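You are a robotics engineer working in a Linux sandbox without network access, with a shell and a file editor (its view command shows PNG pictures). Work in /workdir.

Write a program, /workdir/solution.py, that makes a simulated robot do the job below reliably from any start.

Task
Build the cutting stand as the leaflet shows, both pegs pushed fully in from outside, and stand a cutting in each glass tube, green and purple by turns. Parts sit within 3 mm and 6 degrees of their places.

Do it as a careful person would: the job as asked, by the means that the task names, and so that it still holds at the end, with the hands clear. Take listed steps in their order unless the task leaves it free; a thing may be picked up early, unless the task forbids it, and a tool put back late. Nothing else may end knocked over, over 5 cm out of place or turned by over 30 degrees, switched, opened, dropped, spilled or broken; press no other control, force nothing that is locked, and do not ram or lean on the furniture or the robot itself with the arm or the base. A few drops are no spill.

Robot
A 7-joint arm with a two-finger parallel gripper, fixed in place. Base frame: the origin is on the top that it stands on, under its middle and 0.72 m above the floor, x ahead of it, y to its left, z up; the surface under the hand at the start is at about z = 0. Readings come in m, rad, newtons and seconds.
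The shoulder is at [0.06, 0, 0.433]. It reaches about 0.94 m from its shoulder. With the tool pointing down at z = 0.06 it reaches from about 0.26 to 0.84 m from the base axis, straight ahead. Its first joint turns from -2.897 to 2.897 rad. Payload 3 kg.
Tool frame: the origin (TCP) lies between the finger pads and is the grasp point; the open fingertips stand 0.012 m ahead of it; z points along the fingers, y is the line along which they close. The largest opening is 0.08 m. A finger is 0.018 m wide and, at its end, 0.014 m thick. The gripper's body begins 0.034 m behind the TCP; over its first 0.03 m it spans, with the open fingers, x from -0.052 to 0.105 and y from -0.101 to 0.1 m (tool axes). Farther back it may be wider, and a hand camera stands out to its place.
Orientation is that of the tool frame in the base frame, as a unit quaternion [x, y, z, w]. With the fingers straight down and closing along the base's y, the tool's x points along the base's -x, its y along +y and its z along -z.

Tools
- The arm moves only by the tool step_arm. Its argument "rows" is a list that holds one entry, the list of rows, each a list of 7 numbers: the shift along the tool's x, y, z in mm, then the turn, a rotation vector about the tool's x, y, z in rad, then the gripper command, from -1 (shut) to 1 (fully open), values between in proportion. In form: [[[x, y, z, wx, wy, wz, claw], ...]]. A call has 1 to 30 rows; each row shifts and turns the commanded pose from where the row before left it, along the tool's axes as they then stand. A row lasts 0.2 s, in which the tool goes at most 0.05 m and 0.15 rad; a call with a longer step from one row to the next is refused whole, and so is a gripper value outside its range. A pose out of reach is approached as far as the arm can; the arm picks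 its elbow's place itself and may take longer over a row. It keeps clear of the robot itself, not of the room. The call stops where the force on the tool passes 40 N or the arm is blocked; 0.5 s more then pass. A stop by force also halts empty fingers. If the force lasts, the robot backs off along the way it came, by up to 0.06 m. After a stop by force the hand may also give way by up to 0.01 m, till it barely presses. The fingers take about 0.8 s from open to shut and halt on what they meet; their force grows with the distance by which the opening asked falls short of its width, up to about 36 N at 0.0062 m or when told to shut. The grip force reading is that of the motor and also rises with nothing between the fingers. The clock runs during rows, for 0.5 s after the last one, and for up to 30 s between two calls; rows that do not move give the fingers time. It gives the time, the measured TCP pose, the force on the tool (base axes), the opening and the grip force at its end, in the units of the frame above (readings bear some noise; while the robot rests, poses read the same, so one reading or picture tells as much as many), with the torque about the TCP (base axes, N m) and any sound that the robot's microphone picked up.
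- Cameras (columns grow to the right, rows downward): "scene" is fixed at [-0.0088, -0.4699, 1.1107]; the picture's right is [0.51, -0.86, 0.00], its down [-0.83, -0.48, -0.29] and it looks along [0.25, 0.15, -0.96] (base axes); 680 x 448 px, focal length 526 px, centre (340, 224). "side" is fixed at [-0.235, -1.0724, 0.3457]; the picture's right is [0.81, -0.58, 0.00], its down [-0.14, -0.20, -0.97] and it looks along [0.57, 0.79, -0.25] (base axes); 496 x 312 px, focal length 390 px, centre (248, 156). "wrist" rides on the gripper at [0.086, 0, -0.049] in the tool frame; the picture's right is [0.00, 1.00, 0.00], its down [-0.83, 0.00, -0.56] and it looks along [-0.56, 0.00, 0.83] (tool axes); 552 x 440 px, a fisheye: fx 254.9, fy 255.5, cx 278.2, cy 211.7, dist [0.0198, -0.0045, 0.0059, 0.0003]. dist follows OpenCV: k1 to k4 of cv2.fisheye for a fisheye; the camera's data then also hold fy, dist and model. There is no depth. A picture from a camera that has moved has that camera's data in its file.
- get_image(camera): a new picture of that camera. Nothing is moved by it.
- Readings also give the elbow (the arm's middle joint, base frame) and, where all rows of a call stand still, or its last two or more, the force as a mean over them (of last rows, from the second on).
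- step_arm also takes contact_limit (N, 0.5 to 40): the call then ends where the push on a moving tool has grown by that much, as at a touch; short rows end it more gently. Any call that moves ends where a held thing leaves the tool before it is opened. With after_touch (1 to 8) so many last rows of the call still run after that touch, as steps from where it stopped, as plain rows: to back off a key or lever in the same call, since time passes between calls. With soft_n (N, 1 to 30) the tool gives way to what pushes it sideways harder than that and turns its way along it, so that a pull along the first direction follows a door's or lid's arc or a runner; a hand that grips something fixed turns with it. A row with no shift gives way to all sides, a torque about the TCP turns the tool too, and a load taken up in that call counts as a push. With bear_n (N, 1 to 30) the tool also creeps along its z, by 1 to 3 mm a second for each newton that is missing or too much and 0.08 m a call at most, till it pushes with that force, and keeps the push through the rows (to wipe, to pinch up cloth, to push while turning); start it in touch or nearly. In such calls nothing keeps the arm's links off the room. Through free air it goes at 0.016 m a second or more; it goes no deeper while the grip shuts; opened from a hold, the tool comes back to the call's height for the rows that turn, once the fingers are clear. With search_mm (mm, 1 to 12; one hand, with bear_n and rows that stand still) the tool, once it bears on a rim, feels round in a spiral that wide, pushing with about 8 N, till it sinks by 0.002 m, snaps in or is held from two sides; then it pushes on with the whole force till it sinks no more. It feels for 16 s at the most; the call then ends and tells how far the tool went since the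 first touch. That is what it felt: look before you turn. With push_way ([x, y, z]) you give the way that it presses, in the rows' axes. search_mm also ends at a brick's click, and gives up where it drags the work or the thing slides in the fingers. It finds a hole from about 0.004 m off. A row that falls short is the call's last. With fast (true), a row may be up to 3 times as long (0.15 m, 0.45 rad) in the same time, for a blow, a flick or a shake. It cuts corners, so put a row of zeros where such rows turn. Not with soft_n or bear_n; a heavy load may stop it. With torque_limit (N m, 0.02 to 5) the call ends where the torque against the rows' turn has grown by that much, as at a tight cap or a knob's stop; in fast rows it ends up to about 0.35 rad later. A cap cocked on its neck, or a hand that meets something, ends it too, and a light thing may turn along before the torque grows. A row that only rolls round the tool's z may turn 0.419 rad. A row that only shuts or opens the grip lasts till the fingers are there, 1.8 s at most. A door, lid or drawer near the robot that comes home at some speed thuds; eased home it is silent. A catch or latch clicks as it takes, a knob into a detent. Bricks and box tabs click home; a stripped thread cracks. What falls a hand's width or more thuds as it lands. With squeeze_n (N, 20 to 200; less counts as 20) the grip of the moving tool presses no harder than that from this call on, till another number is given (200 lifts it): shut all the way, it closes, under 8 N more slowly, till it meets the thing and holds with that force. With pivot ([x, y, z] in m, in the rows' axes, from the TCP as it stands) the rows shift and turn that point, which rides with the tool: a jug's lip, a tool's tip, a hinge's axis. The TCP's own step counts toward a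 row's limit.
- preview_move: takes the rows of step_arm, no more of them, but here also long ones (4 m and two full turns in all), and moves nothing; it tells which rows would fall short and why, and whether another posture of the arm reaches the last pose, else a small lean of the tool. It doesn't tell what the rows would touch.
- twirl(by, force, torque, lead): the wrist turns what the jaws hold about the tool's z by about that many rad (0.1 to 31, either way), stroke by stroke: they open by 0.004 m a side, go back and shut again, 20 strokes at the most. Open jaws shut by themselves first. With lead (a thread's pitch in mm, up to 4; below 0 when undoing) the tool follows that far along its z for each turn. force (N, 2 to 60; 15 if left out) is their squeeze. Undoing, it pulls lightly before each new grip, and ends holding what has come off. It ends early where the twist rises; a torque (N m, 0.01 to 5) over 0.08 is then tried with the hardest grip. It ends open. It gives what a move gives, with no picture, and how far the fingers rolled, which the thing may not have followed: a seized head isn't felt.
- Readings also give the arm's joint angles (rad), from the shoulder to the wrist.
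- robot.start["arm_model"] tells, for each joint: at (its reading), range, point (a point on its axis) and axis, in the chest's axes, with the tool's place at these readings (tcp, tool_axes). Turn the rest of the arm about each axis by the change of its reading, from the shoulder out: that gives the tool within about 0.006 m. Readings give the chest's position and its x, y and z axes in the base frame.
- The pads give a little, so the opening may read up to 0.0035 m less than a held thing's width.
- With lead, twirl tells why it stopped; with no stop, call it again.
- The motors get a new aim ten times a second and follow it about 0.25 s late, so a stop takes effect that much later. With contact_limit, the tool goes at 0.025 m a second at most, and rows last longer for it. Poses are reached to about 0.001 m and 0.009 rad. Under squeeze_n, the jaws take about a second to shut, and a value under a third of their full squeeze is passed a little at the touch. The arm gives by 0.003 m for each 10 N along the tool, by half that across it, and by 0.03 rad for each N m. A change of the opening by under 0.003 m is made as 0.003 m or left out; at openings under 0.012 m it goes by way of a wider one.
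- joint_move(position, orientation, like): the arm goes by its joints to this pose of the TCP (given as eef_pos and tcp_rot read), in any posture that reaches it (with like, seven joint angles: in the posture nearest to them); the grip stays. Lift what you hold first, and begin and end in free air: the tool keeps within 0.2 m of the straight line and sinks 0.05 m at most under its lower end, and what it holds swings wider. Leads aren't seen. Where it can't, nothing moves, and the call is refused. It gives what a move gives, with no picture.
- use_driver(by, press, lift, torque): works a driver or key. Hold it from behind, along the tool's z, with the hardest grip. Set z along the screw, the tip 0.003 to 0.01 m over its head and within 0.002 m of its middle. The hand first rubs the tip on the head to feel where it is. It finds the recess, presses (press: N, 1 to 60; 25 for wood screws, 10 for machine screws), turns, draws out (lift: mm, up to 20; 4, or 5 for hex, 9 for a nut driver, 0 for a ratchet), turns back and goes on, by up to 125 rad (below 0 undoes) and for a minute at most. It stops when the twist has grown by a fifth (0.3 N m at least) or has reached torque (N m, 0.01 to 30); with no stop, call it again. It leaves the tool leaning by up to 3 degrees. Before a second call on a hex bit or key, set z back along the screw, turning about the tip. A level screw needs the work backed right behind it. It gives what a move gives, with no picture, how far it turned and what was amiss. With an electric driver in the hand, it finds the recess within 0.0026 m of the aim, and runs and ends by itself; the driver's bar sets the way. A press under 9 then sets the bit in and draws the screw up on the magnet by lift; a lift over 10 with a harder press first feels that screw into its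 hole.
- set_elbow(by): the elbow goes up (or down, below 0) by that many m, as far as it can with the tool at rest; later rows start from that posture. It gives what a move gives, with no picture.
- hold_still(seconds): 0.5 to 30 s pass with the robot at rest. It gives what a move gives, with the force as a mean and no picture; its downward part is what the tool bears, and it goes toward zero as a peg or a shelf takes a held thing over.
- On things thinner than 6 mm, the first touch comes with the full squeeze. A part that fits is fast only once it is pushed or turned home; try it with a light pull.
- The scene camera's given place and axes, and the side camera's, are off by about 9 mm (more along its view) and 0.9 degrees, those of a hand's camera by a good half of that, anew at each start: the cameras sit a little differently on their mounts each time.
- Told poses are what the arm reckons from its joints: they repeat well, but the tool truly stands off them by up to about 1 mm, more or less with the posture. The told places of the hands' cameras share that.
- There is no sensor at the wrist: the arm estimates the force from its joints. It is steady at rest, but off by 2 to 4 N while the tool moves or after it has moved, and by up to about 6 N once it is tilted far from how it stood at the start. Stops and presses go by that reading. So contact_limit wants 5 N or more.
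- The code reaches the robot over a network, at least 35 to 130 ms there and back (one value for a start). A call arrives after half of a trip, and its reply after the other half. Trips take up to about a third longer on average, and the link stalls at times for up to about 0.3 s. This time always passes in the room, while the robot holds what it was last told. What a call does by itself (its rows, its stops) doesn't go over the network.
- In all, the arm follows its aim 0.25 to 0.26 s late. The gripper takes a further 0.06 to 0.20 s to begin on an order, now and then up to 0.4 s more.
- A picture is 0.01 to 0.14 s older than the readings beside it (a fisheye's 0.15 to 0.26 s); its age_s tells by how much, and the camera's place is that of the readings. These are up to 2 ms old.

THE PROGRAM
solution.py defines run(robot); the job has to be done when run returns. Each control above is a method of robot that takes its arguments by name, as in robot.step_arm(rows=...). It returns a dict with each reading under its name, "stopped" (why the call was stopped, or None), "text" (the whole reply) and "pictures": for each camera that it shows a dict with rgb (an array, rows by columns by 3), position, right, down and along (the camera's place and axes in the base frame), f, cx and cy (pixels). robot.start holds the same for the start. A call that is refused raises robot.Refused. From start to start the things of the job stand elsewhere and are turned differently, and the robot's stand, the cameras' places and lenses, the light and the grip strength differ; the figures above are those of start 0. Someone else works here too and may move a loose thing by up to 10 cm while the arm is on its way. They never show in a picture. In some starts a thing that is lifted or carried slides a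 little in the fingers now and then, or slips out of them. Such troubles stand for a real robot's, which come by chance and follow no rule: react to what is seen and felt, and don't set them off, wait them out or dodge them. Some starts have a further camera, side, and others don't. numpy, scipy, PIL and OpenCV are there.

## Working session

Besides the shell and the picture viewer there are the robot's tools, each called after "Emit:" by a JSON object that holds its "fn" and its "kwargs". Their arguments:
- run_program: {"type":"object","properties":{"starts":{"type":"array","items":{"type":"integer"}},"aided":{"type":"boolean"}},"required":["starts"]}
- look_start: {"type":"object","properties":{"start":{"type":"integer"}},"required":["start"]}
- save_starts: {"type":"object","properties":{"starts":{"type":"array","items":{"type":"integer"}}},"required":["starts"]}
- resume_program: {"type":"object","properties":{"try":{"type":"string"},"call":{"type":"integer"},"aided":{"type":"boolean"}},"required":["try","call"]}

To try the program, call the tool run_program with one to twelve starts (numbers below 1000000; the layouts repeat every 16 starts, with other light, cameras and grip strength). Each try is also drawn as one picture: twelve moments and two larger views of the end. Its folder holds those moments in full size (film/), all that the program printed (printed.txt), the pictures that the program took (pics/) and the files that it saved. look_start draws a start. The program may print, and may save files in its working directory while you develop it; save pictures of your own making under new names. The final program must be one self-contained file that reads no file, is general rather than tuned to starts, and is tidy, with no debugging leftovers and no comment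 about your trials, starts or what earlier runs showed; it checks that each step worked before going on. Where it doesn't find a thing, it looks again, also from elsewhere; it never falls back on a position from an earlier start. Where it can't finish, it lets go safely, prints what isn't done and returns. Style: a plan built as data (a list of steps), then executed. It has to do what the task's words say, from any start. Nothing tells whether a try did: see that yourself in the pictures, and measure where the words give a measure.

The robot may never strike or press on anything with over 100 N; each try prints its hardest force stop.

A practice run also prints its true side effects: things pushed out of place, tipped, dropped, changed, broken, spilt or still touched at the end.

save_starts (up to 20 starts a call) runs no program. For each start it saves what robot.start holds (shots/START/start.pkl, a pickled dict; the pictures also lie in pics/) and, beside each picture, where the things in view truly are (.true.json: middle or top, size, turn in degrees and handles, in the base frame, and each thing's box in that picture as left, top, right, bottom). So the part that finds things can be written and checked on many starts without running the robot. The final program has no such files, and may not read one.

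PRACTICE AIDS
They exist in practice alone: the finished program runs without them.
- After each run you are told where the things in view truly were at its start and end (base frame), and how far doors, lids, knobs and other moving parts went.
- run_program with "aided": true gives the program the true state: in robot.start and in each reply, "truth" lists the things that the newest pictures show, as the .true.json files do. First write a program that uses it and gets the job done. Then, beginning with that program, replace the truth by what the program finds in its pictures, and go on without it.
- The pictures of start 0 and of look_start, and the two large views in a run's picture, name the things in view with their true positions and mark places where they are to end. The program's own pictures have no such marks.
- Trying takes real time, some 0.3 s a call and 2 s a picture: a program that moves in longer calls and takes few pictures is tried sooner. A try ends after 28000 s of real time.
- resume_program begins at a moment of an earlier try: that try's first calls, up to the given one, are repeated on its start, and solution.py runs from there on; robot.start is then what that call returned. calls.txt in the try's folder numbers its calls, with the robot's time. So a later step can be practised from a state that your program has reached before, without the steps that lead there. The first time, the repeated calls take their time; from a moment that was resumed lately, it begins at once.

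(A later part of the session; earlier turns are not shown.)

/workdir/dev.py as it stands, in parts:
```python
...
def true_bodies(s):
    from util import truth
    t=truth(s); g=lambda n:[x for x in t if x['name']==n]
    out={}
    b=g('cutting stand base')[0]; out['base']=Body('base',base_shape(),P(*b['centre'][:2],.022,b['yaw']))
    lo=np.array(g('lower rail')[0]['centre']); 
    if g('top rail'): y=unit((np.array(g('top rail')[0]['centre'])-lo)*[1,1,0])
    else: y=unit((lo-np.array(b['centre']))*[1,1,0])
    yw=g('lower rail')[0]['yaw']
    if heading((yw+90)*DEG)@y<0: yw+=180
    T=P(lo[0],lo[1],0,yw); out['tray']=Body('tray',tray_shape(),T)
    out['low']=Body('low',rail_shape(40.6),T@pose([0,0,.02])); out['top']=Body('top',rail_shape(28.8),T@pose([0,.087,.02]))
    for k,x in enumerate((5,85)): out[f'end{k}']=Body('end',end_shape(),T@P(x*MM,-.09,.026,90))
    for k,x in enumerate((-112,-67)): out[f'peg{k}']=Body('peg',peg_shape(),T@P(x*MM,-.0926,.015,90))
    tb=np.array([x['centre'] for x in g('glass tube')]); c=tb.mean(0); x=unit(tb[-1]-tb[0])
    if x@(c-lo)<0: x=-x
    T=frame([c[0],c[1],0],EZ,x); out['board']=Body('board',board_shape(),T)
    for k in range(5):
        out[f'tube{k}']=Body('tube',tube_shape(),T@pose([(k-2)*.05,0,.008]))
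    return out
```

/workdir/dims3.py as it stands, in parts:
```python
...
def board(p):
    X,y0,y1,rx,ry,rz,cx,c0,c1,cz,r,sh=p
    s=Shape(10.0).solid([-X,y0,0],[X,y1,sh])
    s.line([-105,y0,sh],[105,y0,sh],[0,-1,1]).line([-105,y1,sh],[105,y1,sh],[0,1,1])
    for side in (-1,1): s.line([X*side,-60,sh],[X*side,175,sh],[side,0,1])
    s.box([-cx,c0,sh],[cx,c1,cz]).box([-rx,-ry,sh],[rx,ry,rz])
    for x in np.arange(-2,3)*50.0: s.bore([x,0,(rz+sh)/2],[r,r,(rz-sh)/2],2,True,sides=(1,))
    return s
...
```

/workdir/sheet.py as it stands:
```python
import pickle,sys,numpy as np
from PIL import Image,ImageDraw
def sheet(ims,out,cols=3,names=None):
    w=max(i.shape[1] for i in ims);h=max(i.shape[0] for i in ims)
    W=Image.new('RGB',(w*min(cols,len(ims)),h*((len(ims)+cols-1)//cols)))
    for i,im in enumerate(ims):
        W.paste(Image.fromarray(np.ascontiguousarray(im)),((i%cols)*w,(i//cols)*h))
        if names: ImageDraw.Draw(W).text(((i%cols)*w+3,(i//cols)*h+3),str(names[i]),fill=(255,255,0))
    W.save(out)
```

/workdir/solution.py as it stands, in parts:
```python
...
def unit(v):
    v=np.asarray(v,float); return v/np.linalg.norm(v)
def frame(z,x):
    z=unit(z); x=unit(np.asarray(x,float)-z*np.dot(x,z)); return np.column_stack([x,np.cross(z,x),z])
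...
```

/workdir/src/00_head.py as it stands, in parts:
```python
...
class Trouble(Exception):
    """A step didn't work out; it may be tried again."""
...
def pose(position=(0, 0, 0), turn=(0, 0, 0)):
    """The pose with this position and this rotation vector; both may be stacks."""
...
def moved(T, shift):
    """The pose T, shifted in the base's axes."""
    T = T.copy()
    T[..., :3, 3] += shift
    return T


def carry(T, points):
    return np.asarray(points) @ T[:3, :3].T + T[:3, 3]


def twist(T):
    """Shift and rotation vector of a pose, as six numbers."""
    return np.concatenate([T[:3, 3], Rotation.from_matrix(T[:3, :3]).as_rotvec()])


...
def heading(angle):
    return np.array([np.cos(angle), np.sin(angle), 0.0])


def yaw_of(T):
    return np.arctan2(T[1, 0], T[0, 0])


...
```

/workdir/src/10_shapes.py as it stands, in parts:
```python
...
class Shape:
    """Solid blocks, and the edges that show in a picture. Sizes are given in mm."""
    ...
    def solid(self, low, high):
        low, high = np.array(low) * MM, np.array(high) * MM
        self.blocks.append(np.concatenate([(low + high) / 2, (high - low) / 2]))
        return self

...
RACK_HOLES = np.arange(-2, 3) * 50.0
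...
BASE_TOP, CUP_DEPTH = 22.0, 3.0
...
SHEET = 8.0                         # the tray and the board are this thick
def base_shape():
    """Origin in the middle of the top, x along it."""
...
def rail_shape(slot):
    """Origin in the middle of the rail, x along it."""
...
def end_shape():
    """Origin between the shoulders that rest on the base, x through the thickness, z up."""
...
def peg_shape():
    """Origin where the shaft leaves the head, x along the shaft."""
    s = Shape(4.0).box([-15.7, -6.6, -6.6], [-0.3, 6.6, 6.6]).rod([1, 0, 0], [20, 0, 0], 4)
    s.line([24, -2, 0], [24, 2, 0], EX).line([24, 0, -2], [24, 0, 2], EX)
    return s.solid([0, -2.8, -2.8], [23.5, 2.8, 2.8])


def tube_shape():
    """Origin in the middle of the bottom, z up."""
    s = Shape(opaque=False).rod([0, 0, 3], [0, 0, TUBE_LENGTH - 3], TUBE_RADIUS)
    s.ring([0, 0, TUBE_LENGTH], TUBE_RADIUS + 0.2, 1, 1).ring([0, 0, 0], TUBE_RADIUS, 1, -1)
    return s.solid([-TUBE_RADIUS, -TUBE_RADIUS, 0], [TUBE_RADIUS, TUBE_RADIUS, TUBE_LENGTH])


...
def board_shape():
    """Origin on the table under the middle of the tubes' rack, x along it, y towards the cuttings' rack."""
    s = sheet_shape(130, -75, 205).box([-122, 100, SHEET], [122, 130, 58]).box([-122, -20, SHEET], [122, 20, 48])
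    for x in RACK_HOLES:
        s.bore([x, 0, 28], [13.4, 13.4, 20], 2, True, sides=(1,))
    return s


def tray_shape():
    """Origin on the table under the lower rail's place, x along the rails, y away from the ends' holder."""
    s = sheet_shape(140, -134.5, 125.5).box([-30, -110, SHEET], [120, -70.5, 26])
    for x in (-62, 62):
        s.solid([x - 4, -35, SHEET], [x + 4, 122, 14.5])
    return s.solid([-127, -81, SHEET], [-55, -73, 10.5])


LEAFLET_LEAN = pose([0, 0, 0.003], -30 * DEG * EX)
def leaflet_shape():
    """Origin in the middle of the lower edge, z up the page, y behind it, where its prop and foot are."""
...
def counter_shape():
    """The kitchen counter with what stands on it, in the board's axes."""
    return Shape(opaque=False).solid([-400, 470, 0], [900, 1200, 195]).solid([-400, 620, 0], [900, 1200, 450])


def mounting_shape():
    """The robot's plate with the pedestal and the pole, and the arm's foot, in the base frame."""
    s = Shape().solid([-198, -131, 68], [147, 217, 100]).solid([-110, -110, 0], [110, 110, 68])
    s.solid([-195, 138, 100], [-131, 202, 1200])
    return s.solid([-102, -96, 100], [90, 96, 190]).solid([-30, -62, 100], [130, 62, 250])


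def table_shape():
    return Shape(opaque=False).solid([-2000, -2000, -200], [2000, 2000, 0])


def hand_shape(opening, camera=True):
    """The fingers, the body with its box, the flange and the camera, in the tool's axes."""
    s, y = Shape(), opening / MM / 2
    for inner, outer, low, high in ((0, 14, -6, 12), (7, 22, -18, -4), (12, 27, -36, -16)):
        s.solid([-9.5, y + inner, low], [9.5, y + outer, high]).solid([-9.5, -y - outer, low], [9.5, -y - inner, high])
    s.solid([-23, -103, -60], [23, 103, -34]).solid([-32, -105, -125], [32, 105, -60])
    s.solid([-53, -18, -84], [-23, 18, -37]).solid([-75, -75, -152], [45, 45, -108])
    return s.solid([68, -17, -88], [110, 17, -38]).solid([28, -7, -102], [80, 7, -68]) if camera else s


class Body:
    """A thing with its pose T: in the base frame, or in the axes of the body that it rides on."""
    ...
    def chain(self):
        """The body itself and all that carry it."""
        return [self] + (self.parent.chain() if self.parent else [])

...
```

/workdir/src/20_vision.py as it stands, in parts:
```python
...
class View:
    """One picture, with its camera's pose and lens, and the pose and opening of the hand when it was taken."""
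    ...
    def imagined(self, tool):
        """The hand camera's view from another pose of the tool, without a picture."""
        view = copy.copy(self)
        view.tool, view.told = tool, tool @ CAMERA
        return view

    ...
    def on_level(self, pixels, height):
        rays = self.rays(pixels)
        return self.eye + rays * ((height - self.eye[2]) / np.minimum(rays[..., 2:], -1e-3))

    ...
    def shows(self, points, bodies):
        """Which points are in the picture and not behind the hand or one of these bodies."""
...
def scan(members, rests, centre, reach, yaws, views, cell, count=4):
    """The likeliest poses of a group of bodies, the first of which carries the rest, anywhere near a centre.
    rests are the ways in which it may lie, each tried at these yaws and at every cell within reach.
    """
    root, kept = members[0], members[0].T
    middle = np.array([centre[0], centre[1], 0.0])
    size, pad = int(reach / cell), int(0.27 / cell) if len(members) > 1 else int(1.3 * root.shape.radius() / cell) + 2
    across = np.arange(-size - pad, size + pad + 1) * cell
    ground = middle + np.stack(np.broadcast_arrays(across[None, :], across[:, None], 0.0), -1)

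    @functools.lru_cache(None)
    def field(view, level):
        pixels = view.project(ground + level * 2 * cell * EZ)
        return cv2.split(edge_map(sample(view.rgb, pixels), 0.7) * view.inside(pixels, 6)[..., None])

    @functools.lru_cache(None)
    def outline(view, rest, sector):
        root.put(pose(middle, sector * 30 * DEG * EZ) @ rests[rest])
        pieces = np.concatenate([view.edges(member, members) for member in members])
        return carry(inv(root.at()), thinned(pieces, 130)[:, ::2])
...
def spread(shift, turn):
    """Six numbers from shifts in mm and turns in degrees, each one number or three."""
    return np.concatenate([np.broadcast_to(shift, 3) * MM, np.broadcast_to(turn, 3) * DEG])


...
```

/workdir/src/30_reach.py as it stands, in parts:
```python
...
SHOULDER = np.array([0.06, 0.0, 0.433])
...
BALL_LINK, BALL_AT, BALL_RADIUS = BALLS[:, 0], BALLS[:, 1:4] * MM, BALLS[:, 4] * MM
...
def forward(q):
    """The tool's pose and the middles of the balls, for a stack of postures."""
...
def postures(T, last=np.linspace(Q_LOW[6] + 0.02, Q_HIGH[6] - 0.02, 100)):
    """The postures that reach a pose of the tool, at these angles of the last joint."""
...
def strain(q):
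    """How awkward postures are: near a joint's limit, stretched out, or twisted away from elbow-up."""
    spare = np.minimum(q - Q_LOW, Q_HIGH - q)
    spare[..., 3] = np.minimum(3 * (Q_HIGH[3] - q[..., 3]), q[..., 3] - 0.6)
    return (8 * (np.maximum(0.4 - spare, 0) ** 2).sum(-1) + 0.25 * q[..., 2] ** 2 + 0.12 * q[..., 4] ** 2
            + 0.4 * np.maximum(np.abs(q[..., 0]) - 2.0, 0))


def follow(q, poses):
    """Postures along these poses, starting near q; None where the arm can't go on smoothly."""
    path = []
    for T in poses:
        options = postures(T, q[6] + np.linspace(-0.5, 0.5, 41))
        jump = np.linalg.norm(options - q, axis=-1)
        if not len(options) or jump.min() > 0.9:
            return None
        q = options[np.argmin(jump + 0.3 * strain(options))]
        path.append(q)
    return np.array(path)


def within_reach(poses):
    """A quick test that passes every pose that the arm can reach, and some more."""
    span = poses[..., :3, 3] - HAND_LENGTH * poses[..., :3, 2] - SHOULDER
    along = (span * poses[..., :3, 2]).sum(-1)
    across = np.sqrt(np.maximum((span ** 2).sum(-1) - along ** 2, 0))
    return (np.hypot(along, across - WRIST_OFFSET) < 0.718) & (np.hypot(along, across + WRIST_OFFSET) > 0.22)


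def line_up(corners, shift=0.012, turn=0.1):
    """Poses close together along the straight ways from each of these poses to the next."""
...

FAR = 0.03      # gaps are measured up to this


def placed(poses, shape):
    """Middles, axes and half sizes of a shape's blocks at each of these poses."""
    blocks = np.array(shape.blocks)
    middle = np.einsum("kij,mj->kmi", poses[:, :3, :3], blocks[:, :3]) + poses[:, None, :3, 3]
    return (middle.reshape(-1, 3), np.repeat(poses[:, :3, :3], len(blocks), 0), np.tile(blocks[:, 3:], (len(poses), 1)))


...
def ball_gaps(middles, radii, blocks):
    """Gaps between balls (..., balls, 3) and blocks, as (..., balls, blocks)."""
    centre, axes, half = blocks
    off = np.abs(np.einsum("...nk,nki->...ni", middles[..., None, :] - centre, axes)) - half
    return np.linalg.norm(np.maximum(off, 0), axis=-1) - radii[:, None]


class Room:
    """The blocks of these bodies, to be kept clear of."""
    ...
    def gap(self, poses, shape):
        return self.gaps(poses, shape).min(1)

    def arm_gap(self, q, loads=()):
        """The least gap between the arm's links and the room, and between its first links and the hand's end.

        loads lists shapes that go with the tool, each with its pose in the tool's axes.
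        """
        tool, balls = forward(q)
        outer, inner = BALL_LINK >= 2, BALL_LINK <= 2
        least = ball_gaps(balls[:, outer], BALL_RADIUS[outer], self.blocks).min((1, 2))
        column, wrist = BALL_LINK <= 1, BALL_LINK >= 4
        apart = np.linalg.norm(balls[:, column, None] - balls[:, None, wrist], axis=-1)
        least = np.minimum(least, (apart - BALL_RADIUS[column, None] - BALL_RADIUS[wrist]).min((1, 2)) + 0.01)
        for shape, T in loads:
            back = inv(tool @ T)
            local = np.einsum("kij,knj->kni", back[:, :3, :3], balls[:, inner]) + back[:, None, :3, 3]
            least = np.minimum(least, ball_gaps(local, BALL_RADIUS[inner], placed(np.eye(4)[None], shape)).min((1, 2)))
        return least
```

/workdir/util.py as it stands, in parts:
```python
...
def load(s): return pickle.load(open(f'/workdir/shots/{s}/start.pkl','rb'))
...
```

```bash
cd /workdir && python - <<'E'
s=open('src/30_reach.py').read()
i=s.index('    def arm_gap')
s=s[:i]+'''    def arm_gap(self, q, loads):
        """For a stack of postures, the least gap round the arm's links: to the room, to each other and to the loads.

        loads lists the shapes that go with the tool, each with its pose in the tool's axes.
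        """
        tool, balls = forward(q)
        column, inner, outer, wrist = BALL_LINK <= 1, BALL_LINK <= 2, BALL_LINK >= 2, BALL_LINK >= 4
        apart = np.linalg.norm(balls[:, column, None] - balls[:, None, wrist], axis=-1)
        least = (apart - BALL_RADIUS[column, None] - BALL_RADIUS[wrist]).min((1, 2)) + 0.01
        tall = self.blocks[0][:, 2] + self.extent[:, 2] > balls[:, outer, 2].min() - BALL_RADIUS.max() - FAR
        gaps = ball_gaps(balls[:, outer], BALL_RADIUS[outer], [c[tall] for c in self.blocks])
        least = np.minimum(least, gaps.min((1, 2), initial=FAR))
        for shape, T in loads:
            back = inv(tool @ T)
            local = np.einsum("kij,knj->kni", back[:, :3, :3], balls[:, inner]) + back[:, None, :3, 3]
            least = np.minimum(least, ball_gaps(local, BALL_RADIUS[inner], placed(np.eye(4)[None], shape)).min((1, 2)))
        return least

    def load_gap(self, tools, loads):
        return np.min([self.gap(tools @ T, shape) for shape, T in loads], 0)

    def posture_path(self, corners, loads, near=None):
        """The easiest postures along these poses of the tool that keep clear, with their cost; or (inf, None)."""
        options = postures(corners[0])
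        cost = strain(options) + (0 if near is None else 0.12 * np.abs(options - near).sum(-1))
        options, cost = options[np.argsort(cost)], np.sort(cost)
        poses = line_up(corners, 0.05, 0.3)[1:]
        for _ in range(6):
            if not len(options):
                break
            if self.arm_gap(options[:1], loads)[0] > ARM_MARGIN:
                path = follow(options[0], poses)
                if path is not None and self.arm_gap(path, loads).min() > ARM_MARGIN:
                    return cost[0] - strain(path[0]) + strain(path).max(), path
            other = np.abs(options - options[0]).max(-1) > 0.5
            options, cost = options[other], cost[other]
        return np.inf, None

    def swing_clear(self, a, b, loads):
        """Whether the arm can go straight by its joints from one posture to another."""
        q = np.linspace(a, b, int(np.abs(b - a).max() / 0.035) + 3)
        tools = forward(q)[0]
        places = tools[:, :3, 3]
        share = np.clip((places - places[0]) @ unit(places[-1] - places[0]), 0, np.linalg.norm(places[-1] - places[0]))
        stray = np.linalg.norm(places - places[0] - share[:, None] * unit(places[-1] - places[0]), axis=-1)
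        if stray.max() > 0.17 or places[:, 2].min() < places[[0, -1], 2].min() - 0.035:
            return False
        gaps = np.minimum(self.load_gap(tools, loads), self.arm_gap(q, loads))
        gone = np.abs(q - a).max(-1)
        leeway = np.minimum(gaps[0] + 0.05 * gone, gaps[-1] + 0.05 * gone[::-1]) - 0.002
        return bool((gaps >= np.minimum(SWING_MARGIN, leeway)).all())

    def routes(self, start, goal, loads):
        """Lists of postures by which the arm can get from one posture to another, the shortest first."""
        stops = []
        for q in (start, goal):
            tool = forward(q)[0]
            for height in (0.06, 0.15, 0.26):
                outward = unit((tool[:3, 3] - SHOULDER) * [1, 1, 0])
                spread_out = np.clip(0.45 - outward @ (tool[:3, 3] - SHOULDER), -height / 2, height / 2)
                path = follow(q, line_up([tool, moved(tool, height * EZ + spread_out * outward)], 0.05)[1:])
                stops += [] if path is None else [path[-1]]
            toward = np.arctan2(*(tool[:3, 3] - SHOULDER)[1::-1]).clip(-2.6, 2.6)
            stops.append(np.array([toward, -0.2, 0, 2.15, 0, 1.19, q[6]]))
        stops += [(a + b) / 2 for a, b in ((stops[0], stops[-2]), (stops[len(stops) // 2 - 1], stops[-1]))]
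        nodes = [start, goal] + stops
        length = np.abs(np.array(nodes)[:, None] - nodes).max(-1) + 0.5
        orders = [(0,) + via + (1,) for count in range(5) for via in itertools.permutations(range(2, len(nodes)), count)]
        clear = functools.lru_cache(None)(lambda i, j: self.swing_clear(nodes[i], nodes[j], loads))
        for order in sorted(orders, key=lambda o: sum(length[i, j] for i, j in zip(o, o[1:]))):
            if all(clear(i, j) for i, j in zip(order, order[1:])):
                yield [nodes[i] for i in order[1:]]
'''
s=s.replace('''FAR = 0.03      # gaps are measured up to this
''','''FAR = 0.03      # gaps are measured up to this
ARM_MARGIN, SWING_MARGIN = 0.012, 0.025
''')
s=s.replace('''    """Postures along these poses, starting near q; None where the arm can't go on smoothly."""
    path = []
''','''    """The posture q and those that follow it along these poses; None where the arm can't go on smoothly."""
    path = [q]
''')
open('src/30_reach.py','w').write(s)
s=open('src/10_shapes.py').read()
s=s.replace('''def hand_shape(''','''@functools.lru_cache(None)
def hand_shape(''')
open('src/10_shapes.py','w').write(s)
E
cat > src/40_arm.py <<'E'


# ---------------------------------------------------------------- driving the arm

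WIDEST = 0.08
ROW_TIME = 0.2


class Arm:
    """The robot's controls, in terms of poses in the base frame."""

    def __init__(self, robot):
        self.robot = robot
        self.hand = Body("hand", None)
        self.mounts = collections.defaultdict(Mount)
        self._note(robot.start)
        self.opening = min(self.width, WIDEST)
        self.first = {name: self._view(name, picture) for name, picture in robot.start["pictures"].items()}
        self.at_rest = True

    @property
    def T(self):
        return self.hand.T

    def _note(self, reply):
        self.hand.T = pose(reply["eef_pos"])
        self.hand.T[:3, :3] = Rotation.from_quat(reply["tcp_rot"]).as_matrix()
        self.q, self.force = np.array(reply["joint angles"], float), np.array(reply["force"], float)
        self.width, self.stopped = reply["width"], reply.get("stopped")
        self.hand.shape = hand_shape(round(self.width, 3))
        self.at_rest = False

    def _view(self, camera, picture):
        return View(picture, self.mounts[camera], self.T, round(self.width, 3))

    def _send(self, steps, **options):
        claw = float(np.clip(2 * self.opening / WIDEST - 1, -1, 1))
        rows = [[float(v) for v in step * [1e3, 1e3, 1e3, 1, 1, 1]] + [claw] for step in steps]
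        self._note(self.robot.step_arm(rows=[rows], **options))

    def glide(self, corners, speed=0.06, touch=None, rest=False, **options):
        """Goes straight from pose to pose; touch (N) ends it at a contact. Tells whether it got there."""
        poses = line_up([self.T] + list(corners), speed * ROW_TIME, 0.06)
        steps = [twist(step) for step in inv(poses[:-1]) @ poses[1:]] + [np.zeros(6)] * (2 if rest else 0)
        if touch:
            options["contact_limit"] = touch
        for part in np.array_split(np.array(steps), -(-len(steps) // 30)):
            self._send(part, **options)
            if self.stopped:
                return False
        self.at_rest = rest
        distance, angle = gap(self.T, corners[-1])
        return distance < 0.004 and angle < 0.04

    def jaws(self, opening, squeeze=None):
        self.opening = min(opening, WIDEST)
        self._send(np.zeros((3, 6)), **({"squeeze_n": squeeze} if squeeze else {}))
        self.at_rest = True

    def swing(self, q):
        """Goes by its joints to this posture. Tells whether the robot took the order."""
        T = forward(q)[0]
        try:
            self._note(self.robot.joint_move(position=T[:3, 3].tolist(), like=q.tolist(),
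                                             orientation=Rotation.from_matrix(T[:3, :3]).as_quat().tolist()))
        except self.robot.Refused:
            return False
        return True

    def look(self, camera="wrist"):
        if not self.at_rest:
            self._send(np.zeros((1, 6)))
            self.at_rest = True
        view = self._view(camera, self.robot.get_image(camera=camera)["pictures"][camera])
        self.hand.T = view.tool
        return view
E
cat > src/70_bench.py <<'E'


# ---------------------------------------------------------------- what stands where

FLAT = spread([8, 8, 0.8], [0.25, 0.25, 4])     # a thing that lies on the table, its place roughly known
MOUNT_SPREAD = spread([5, 5, 9], 0.8)


def turned(yaw):
    return pose(turn=np.multiply.outer(yaw, EZ))


def spot(x, y, z, yaw=0.0):
    """A pose from mm and degrees."""
    return pose(np.array([x, y, z]) * MM, yaw * DEG * EZ)


class Bench:
    """The things on the table as far as they are known, and ways to look at them and to get about among them."""

    def __init__(self, arm):
        self.arm = arm
        self.table = Body("table", table_shape())
        self.bodies = [self.table, Body("mounting", mounting_shape())]
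        self.board, self.tray = Body("board", board_shape()), Body("tray", tray_shape())
        self.base, self.leaflet = Body("base", base_shape()), Body("leaflet", leaflet_shape())
        self.parts = [Body("lower rail", rail_shape(40.6), spot(0, 0, 20), self.tray, "lower rail"),
                      Body("top rail", rail_shape(28.8), spot(0, 87, 20), self.tray, "top rail")]
        self.parts += [Body("end", end_shape(), spot(x, -90, 26, 90), self.tray, "end") for x in (5, 85)]
        self.parts += [Body("peg", peg_shape(), spot(x, -92.5, 15, 90), self.tray, "peg") for x in (-112, -67)]
        self.parts += [Body("tube", tube_shape(), spot(x, 0, SHEET), self.board, "tube") for x in RACK_HOLES]
        self.counter = Body("counter", counter_shape(), parent=self.board)

    def group(self, body):
        """A body with all that ride on it."""
        return [body] + [b for b in self.parts + [self.counter] if b is not body and body in b.chain()]

    def held(self):
        return [body for body in self.bodies if body.parent is self.arm.hand]

    def room(self, without=()):
        return Room([body for body in self.bodies if body.parent is not self.arm.hand and body not in without])

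    def loads(self):
        return [(self.arm.hand.shape, np.eye(4))] + [(body.shape, body.T) for body in self.held()]

    def go(self, q):
        """Takes the arm to a posture through free air."""
        for _ in range(4):
            start = self.arm.q
            for route in itertools.islice(self.room().routes(start, q, self.loads()), 6):
                for stop in route:
                    if not self.arm.swing(stop):
                        break
                    if self.arm.stopped:
                        raise Trouble(f"the arm was stopped on its way: {self.arm.stopped}")
                else:
                    return
                if self.arm.q is not start:
                    break
            else:
                break
        raise Trouble("no free way for the arm")

    def vantage(self, points, distance, taken=(), floor=0.0, steep=1.0):
        """A posture from which the hand's camera sees these points, from another side than the views taken."""
        centre, lens = points.mean(0), self.arm.first["wrist"]
        sides = [EZ] + [np.cos(up * DEG) * heading(round_ * DEG) + np.sin(up * DEG) * EZ
                        for up in (75, 60, 45, 30) for round_ in range(0, 360, 30)]
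        options = list(itertools.product(sides, (1, 0.75, 1.35), np.arange(8) * 45 * DEG))
        side, scale, roll = (np.array(column) for column in zip(*options))
        cameras = np.array([frame(centre + s * k * distance, -s, np.cross(s, EX + 0.01 * EY)) for s, k, _ in options])
        tools = cameras @ turned(roll) @ inv(CAMERA)
        cost = 2 * np.abs(np.log(scale)) + steep * np.arccos(side[:, 2]) ** 2
        for view in taken:
            cost += 3 * np.exp((side @ unit(view.eye - centre) - 1) / 0.12) + 0.3 * tools[:, :3, 0] @ view.tool[:3, 0]
        room, loads = self.room(), self.loads()
        able = np.nonzero(within_reach(tools) & (tools[:, 2, 3] > floor))[0]
        able = able[room.load_gap(tools[able], loads) > SWING_MARGIN]
        least, best = np.inf, None
        for index in able[np.argsort(cost[able])][:260]:
            if cost[index] > least:
                break
            total = cost[index] + 6 * (1 - lens.imagined(tools[index]).shows(points, self.bodies).mean())
            if total < least:
                effort, path = room.posture_path([tools[index]], loads, self.arm.q)
                if total + 0.6 * effort < least:
                    least, best = total + 0.6 * effort, path[0]
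        if best is None:
            raise Trouble("no place to look from")
        return best

    def look_at(self, points, distance, taken=(), floor=0.0, steep=1.0):
        self.go(self.vantage(points, distance, taken, floor, steep))
        return self.arm.look()

    @staticmethod
    def patch(T, x, y, z):
        """A grid of points in a body's axes, given by their ranges in mm."""
        return carry(T, np.array(list(itertools.product(np.linspace(*x, 5), np.linspace(*y, 4), [z]))) * MM)

    # ------------------------------------------------------------ the first survey

    def spy(self, body, rest, views, centre, reach, yaws, cell):
        """Looks for a large thing with its riders in each of the views. Tells how well the best find matches."""
        members = [b for b in self.group(body) if b.kind not in ("peg", "tube")]
        others = [b for b in self.bodies if b not in members]
        best, place = 0.0, body.T
        for view in views:
            for _, T in scan(members, [rest], centre, reach, yaws, [view], cell, 3):
                if any(gap(T, b.T)[0] < 0.17 for b in (self.board, self.tray, self.base) if b in others):
                    continue
                body.T = T
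                found = fit([view], [(body, T, spread(8, [1, 1, 4]))], others + members, (5, 3, 2)).values()
                count = sum(match.count for match in found)
                quality = sum(match.share * match.count for match in found) / (count + 0.04 * len(body.shape.points) + 1)
                if quality > best:
                    best, place = quality, turned(yaw_of(body.T)) @ rest
                    place[:2, 3] = body.T[:2, 3]
        body.T = place
        return best

    def find_layout(self):
        """Finds the board, the tray, the base and the leaflet roughly, from high above."""
        arm, scene = self.arm, self.arm.first["scene"]
        middle = scene.on_level(scene.centre, 0)
        if arm.T[2, 3] < 0.35:
            arm.glide([moved(arm.T, (0.36 - arm.T[2, 3]) * EZ)], 0.1)
        ceiling = Body("unknown", Shape(opaque=False).solid([-2000, -2000, 0], [2000, 2000, 290]))
        ceiling.T = frame(SHOULDER * [1, 1, 0], EZ, middle - SHOULDER) @ spot(2130, 0, 0)
        self.bodies.append(ceiling)
        wanted = [(self.board, np.eye(4)), (self.tray, np.eye(4)), (self.base, spot(0, 0, BASE_TOP))]
        places = [middle + 0.25 * heading(angle * DEG) * (angle > 0) for angle in (0, 360, 120, 240, 60, 180, 300)]
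        views, taken = [scene], []
        for place in places:
            taken.append(self.look_at(self.patch(pose(place), (-200, 200), (-200, 200), 0), 0.52, taken[-1:], 0.33, 3))
            views = views[len(taken) > 1:] + [taken[-1], arm.look("scene")]
            for body, rest in wanted:
                if body not in self.bodies and self.spy(body, rest, views, middle, 0.65, np.arange(120) * 3 * DEG, 0.004) > 0.76:
                    self.bodies += self.group(body)
            if self.board in self.bodies and self.leaflet not in self.bodies:
                behind, yaws = carry(self.board.T, [-0.28, 0.25, 0]), yaw_of(self.board.T) + steps(24, 2) * DEG
                if self.spy(self.leaflet, LEAFLET_LEAN, views + taken[:-1], behind, 0.26, yaws, 0.004) > 0.76:
                    self.bodies.append(self.leaflet)
            missing = [body.name for body in (self.board, self.tray, self.base, self.leaflet) if body not in self.bodies]
            if not missing:
                self.bodies.remove(ceiling)
                return taken
            views = views[:1] if len(taken) == 1 else []
        raise Trouble("not found: " + ", ".join(missing))

    def survey(self):
        """Measures where everything stands, and with that how the hand's camera truly sits."""
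        views = self.find_layout()
        large = (self.board, self.tray, self.base, self.leaflet)
        rests = dict(zip(large, (np.eye(4), np.eye(4), spot(0, 0, BASE_TOP), LEAFLET_LEAN)))
        mount = self.arm.mounts["wrist"]
        tour = [(self.tray, ((-130, 130), (-110, 110), 25), 0.27, 2), (self.base, ((-135, 135), (-40, 40), 1), 0.26, 1),
                (self.board, ((-190, 190), (-40, 300), 20), 0.36, 4)]
        for body, area, distance, count in tour:
            taken = []
            for _ in range(count):
                taken.append(self.look_at(self.patch(body.T, *area), distance, taken, 0.2))
                views.append(taken[-1])
                if len(taken) == 1:
                    self.spy(body, rests[body], taken, body.T[:3, 3], 0.13, yaw_of(body.T) + steps(30, 1.5) * DEG, 0.002)
                    if len(views) < 4:
                        for other in large:
                            if other is not body:
                                self.spy(other, rests[other], views[:1], other.T[:3, 3], 0.05,
                                         yaw_of(other.T) + steps(4.5, 1.5) * DEG, 0.003)
                free = [(b, self.levelled(b, rests[b]), FLAT if b is not self.leaflet else spread(4, 1)) for b in large]
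                found = fit(views, free + [(mount, np.eye(4), MOUNT_SPREAD)], self.bodies, (7, 5, 3, 2))
                print("survey", len(views), (twist(mount.T) * 1000).round(1), {b.name: (round(m.share, 2), m.count) for b, m in found.items()})
        return views

    @staticmethod
    def levelled(body, rest):
        """The pose in which a body would rest exactly."""
        T = turned(yaw_of(body.T)) @ rest
        T[:2, 3] = body.T[:2, 3]
        return T
E
cat > src/90_run.py <<'E'


def run(robot):
    bench = Bench(Arm(robot))
    bench.survey()
    bench.arm.look("scene")
E
cat > devtail.py <<'E'


# dev recorder
import pickle as _pickle, time as _time, traceback as _tb
class _Rec:
    def __init__(s, r):
        s.r, s.start, s.Refused, s.f, s.n = r, r.start, r.Refused, open('rec.pkl', 'wb'), 0
        _pickle.dump(('start', {}, dict(r.start)), s.f)
    def __getattr__(s, name):
        def call(**kw):
            s.n += 1
            try:
                out = getattr(s.r, name)(**kw)
            except s.Refused as e:
                _pickle.dump((name, kw, str(e)), s.f); s.f.flush(); print(f'  [{s.n}] REFUSED {name}: {e}'); raise
            _pickle.dump((name, kw, dict(out)), s.f); s.f.flush()
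            if name != 'get_image' and out.get('stopped'): print(f'  [{s.n}] t={out.get("time_s")} {name} stopped: {out["stopped"]} F={out.get("force")}')
            if name != 'get_image' and out.get('sound'): print(f'  [{s.n}] sound: {out["sound"]}')
            return out
        return call
_run = run
def run(robot):
    t = _time.time()
    try:
        _run(_Rec(robot))
    except Exception:
        print(_tb.format_exc())
    print('real', round(_time.time() - t), 'cpu', round(_time.process_time()))
E
cat > build.sh <<'E'
#!/bin/bash
cd /workdir; cat src/*.py > solution.py
if [ "$1" != final ]; then cat devtail.py >> solution.py; fi
[ -n "$2" ] && cat $2 >> solution.py
python -c "import ast;ast.parse(open('solution.py').read())" && wc -l solution.py
E
chmod +x build.sh; cat >> dev.py <<'E'
def records(run):
    f=open(glob.glob(f'/workdir/runs/{run}*/rec.pkl')[0],'rb'); out=[]
    while True:
        try: out.append(pickle.load(f))
        except Exception: return out
class EndOfReplay(BaseException): pass
class Replay:
    class Refused(Exception): pass
    def __init__(s,run,stop=None):
        s.L=records(run); s.start=s.L[0][2]; s.n=0; s.stop=stop
    def __getattr__(s,name):
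        def call(**kw):
            s.n+=1
            if s.n>=len(s.L) or (s.stop and s.n>s.stop): raise EndOfReplay()
            n,k,o=s.L[s.n]
            if n!=name: print('DIVERGED at',s.n,n,name); raise EndOfReplay()
            if isinstance(o,str): raise s.Refused(o)
            return o
        return call
E
./build.sh
```

```text
1171 solution.py
```

Emit:
{"fn": "run_program", "kwargs": {"starts": [0,7]}}

```text
start 0: the program ran to its end; ended at 60 s after 27 calls; force stops 0; side effects: none; picture: runs/005_start0/film.png
truly, at the start (base frame, m): cutting stand base middle [0.212, -0.216, 0.011], turned -61.0 degrees; stand end middle [0.382, 0.046, 0.067], turned -90.0 degrees; cross peg middle [0.185, 0.048, 0.015], turned 119.0 degrees; stand end middle [0.302, 0.046, 0.067], turned -90.0 degrees; cross peg middle [0.23, 0.048, 0.015], turned 119.0 degrees; lower rail middle [0.298, 0.136, 0.02], turned 0.0 degrees; top rail middle [0.298, 0.223, 0.02], turned 0.0 degrees; glass tube middle [0.215, -0.44, 0.066], turned -90.0 degrees; mint cutting middle [0.332, -0.44, 0.086], turned -90.0 degrees; glass tube middle [0.215, -0.49, 0.066], turned -90.0 degrees; inch plant cutting middle [0.436, -0.568, 0.013], turned -71.0 degrees; glass tube middle [0.215, -0.54, 0.066], turned -90.0 degrees; mint cutting middle [0.332, -0.49, 0.086], turned -90.0 degrees; glass tube middle [0.215, -0.59, 0.066], turned -90.0 degrees; inch plant cutting middle [0.24, -0.696, 0.008], turned 79.0 degrees; glass tube middle [0.215, -0.64, 0.066], turned -90.0 degrees
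truly, at the end (base frame, m): cutting stand base middle [0.212, -0.216, 0.011], turned -61.0 degrees; stand end middle [0.382, 0.046, 0.067], turned -90.0 degrees; cross peg middle [0.185, 0.048, 0.015], turned 119.0 degrees; stand end middle [0.302, 0.046, 0.067], turned -90.0 degrees; cross peg middle [0.23, 0.048, 0.015], turned 119.0 degrees; lower rail middle [0.298, 0.136, 0.02], turned 0.0 degrees; top rail middle [0.298, 0.223, 0.02], turned 0.0 degrees; glass tube middle [0.215, -0.44, 0.066], turned -90.0 degrees; mint cutting middle [0.332, -0.44, 0.086], turned -90.0 degrees; glass tube middle [0.215, -0.49, 0.066], turned -90.0 degrees; inch plant cutting middle [0.436, -0.568, 0.013], turned -71.0 degrees; glass tube middle [0.215, -0.54, 0.066], turned -90.0 degrees; mint cutting middle [0.332, -0.49, 0.086], turned -90.0 degrees; glass tube middle [0.215, -0.59, 0.066], turned -90.0 degrees; inch plant cutting middle [0.24, -0.696, 0.008], turned 79.0 degrees; glass tube middle [0.215, -0.64, 0.066], turned -90.0 degrees
survey 2 [-0.   0.6  3.8 -3.1  4.7  8.1] {'board': (0.83, 237), 'tube': (0.69, 33), 'counter': (0.0, 0), 'tray': (0.94, 150), 'lower rail': (0.9, 375), 'top rail': (0.96, 370), 'end': (0.73, 85), 'peg': (0.93, 50), 'base': (0.82, 218), 'leaflet': (0.89, 134)}
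survey 3 [ 0.6  1.8  5.1 -2.4  6.5  3. ] {'board': (0.83, 267), 'tube': (0.68, 33), 'counter': (0.0, 0), 'tray': (0.92, 236), 'lower rail': (0.9, 540), 'top rail': (0.96, 587), 'end': (0.76, 174), 'peg': (0.93, 77), 'base': (0.85, 323), 'leaflet': (0.89, 154)}
survey 4 [ 0.4  1.9  3.9 -3.8  6.9  1.8] {'board': (0.84, 384), 'tube': (0.71, 33), 'counter': (0.0, 0), 'tray': (0.93, 267), 'lower rail': (0.89, 540), 'top rail': (0.96, 589), 'end': (0.77, 174), 'peg': (0.93, 77), 'base': (0.86, 505), 'leaflet': (0.93, 214)}
survey 5 [ 0.3  1.7  4.  -4.4  7.   1.8] {'board': (0.82, 625), 'tube': (0.53, 66), 'counter': (0.0, 0), 'tray': (0.93, 267), 'lower rail': (0.9, 540), 'top rail': (0.96, 589), 'end': (0.77, 174), 'peg': (0.93, 77), 'base': (0.88, 641), 'leaflet': (0.93, 289)}
survey 6 [ 0.1  1.2  4.4 -5.4  7.9  1.5] {'board': (0.82, 880), 'tube': (0.64, 93), 'counter': (0.0, 0), 'tray': (0.93, 286), 'lower rail': (0.89, 576), 'top rail': (0.96, 608), 'end': (0.77, 173), 'peg': (0.93, 77), 'base': (0.88, 816), 'leaflet': (0.88, 433)}
survey 7 [ 0.1  1.4  4.1 -5.   8.1  1.6] {'board': (0.83, 1134), 'tube': (0.68, 126), 'counter': (0.0, 0), 'tray': (0.93, 285), 'lower rail': (0.89, 576), 'top rail': (0.96, 607), 'end': (0.77, 174), 'peg': (0.93, 77), 'base': (0.88, 898), 'leaflet': (0.88, 541)}
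survey 8 [-0.1  1.8  3.9 -4.1  8.6  1.8] {'board': (0.82, 1363), 'tube': (0.66, 159), 'counter': (0.0, 0), 'tray': (0.93, 313), 'lower rail': (0.89, 600), 'top rail': (0.96, 629), 'end': (0.78, 181), 'peg': (0.93, 77), 'base': (0.85, 1047), 'leaflet': (0.86, 667)}
real 74 cpu 29

start 7: the program ran to its end; ended at 62 s after 27 calls; force stops 0; side effects: none; picture: runs/005_start7/film.png
truly, at the start (base frame, m): cutting stand base middle [0.346, 0.054, 0.011], turned -139.0 degrees; stand end middle [0.613, 0.14, 0.067], turned -137.0 degrees; cross peg middle [0.48, 0.286, 0.015], turned 72.0 degrees; stand end middle [0.559, 0.199, 0.067], turned -137.0 degrees; cross peg middle [0.511, 0.253, 0.015], turned 72.0 degrees; lower rail middle [0.621, 0.264, 0.02], turned -47.0 degrees; top rail middle [0.685, 0.323, 0.02], turned -47.0 degrees; glass tube middle [0.194, -0.12, 0.066], turned -135.0 degrees; mint cutting middle [0.36, -0.255, 0.013], turned -139.0 degrees; glass tube middle [0.158, -0.156, 0.066], turned -135.0 degrees; inch plant cutting middle [0.171, -0.309, 0.086], turned -135.0 degrees; glass tube middle [0.123, -0.191, 0.066], turned -135.0 degrees; mint cutting middle [0.305, -0.313, 0.013], turned 174.0 degrees; glass tube middle [0.088, -0.226, 0.066], turned -135.0 degrees; inch plant cutting middle [0.1, -0.327, 0.013], turned 129.0 degrees; glass tube middle [0.053, -0.262, 0.066], turned -135.0 degrees
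truly, at the end (base frame, m): cutting stand base middle [0.346, 0.054, 0.011], turned -139.0 degrees; stand end middle [0.613, 0.14, 0.067], turned -137.0 degrees; cross peg middle [0.48, 0.286, 0.015], turned 72.0 degrees; stand end middle [0.559, 0.199, 0.067], turned -137.0 degrees; cross peg middle [0.511, 0.253, 0.015], turned 72.0 degrees; lower rail middle [0.621, 0.264, 0.02], turned -47.0 degrees; top rail middle [0.685, 0.323, 0.02], turned -47.0 degrees; glass tube middle [0.194, -0.12, 0.066], turned -135.0 degrees; mint cutting middle [0.36, -0.255, 0.013], turned -139.0 degrees; glass tube middle [0.158, -0.156, 0.066], turned -135.0 degrees; inch plant cutting middle [0.171, -0.309, 0.086], turned -135.0 degrees; glass tube middle [0.123, -0.191, 0.066], turned -135.0 degrees; mint cutting middle [0.305, -0.313, 0.013], turned 174.0 degrees; glass tube middle [0.088, -0.226, 0.066], turned -135.0 degrees; inch plant cutting middle [0.1, -0.327, 0.013], turned 129.0 degrees; glass tube middle [0.053, -0.262, 0.066], turned -135.0 degrees
survey 2 [  3.3   2.9 -13.4  -2.4  -5.7  -5.6] {'board': (0.77, 241), 'tube': (0.55, 33), 'counter': (0.0, 0), 'tray': (0.88, 149), 'lower rail': (0.88, 277), 'top rail': (0.94, 281), 'end': (0.79, 99), 'peg': (0.92, 24), 'base': (0.9, 210), 'leaflet': (0.87, 141)}
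survey 3 [  2.5   3.8 -13.1  -4.1  -6.6  -6.8] {'board': (0.76, 262), 'tube': (0.55, 33), 'counter': (0.0, 0), 'tray': (0.76, 236), 'lower rail': (0.69, 449), 'top rail': (0.8, 463), 'end': (0.6, 172), 'peg': (0.52, 59), 'base': (0.81, 239), 'leaflet': (0.73, 229)}
survey 4 [  1.1   4.8 -12.5  -5.3  -7.8  -7.5] {'board': (0.71, 455), 'tube': (0.55, 33), 'counter': (0.0, 0), 'tray': (0.88, 261), 'lower rail': (0.88, 438), 'top rail': (0.94, 456), 'end': (0.81, 172), 'peg': (0.89, 56), 'base': (0.87, 432), 'leaflet': (0.9, 315)}
survey 5 [  1.    4.9 -12.4  -4.9  -7.5  -6.3] {'board': (0.71, 689), 'tube': (0.66, 65), 'counter': (0.0, 0), 'tray': (0.87, 261), 'lower rail': (0.88, 436), 'top rail': (0.94, 454), 'end': (0.81, 172), 'peg': (0.89, 56), 'base': (0.88, 567), 'leaflet': (0.9, 326)}
survey 6 [  1.1   4.9 -12.5  -5.   -7.9  -5.5] {'board': (0.73, 938), 'tube': (0.74, 98), 'counter': (0.0, 0), 'tray': (0.88, 286), 'lower rail': (0.87, 455), 'top rail': (0.94, 471), 'end': (0.82, 172), 'peg': (0.89, 56), 'base': (0.86, 721), 'leaflet': (0.89, 410)}
survey 7 [  1.1   5.  -12.5  -4.8  -7.7  -5.3] {'board': (0.71, 1175), 'tube': (0.64, 131), 'counter': (0.0, 0), 'tray': (0.88, 286), 'lower rail': (0.87, 454), 'top rail': (0.94, 469), 'end': (0.82, 172), 'peg': (0.89, 56), 'base': (0.86, 751), 'leaflet': (0.9, 471)}
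survey 8 [  1.1   5.1 -12.7  -5.1  -7.6  -5.1] {'board': (0.73, 1366), 'tube': (0.66, 163), 'counter': (0.0, 0), 'tray': (0.89, 286), 'lower rail': (0.87, 453), 'top rail': (0.94, 470), 'end': (0.82, 172), 'peg': (0.89, 56), 'base': (0.86, 819), 'leaflet': (0.83, 664)}
real 75 cpu 29
```

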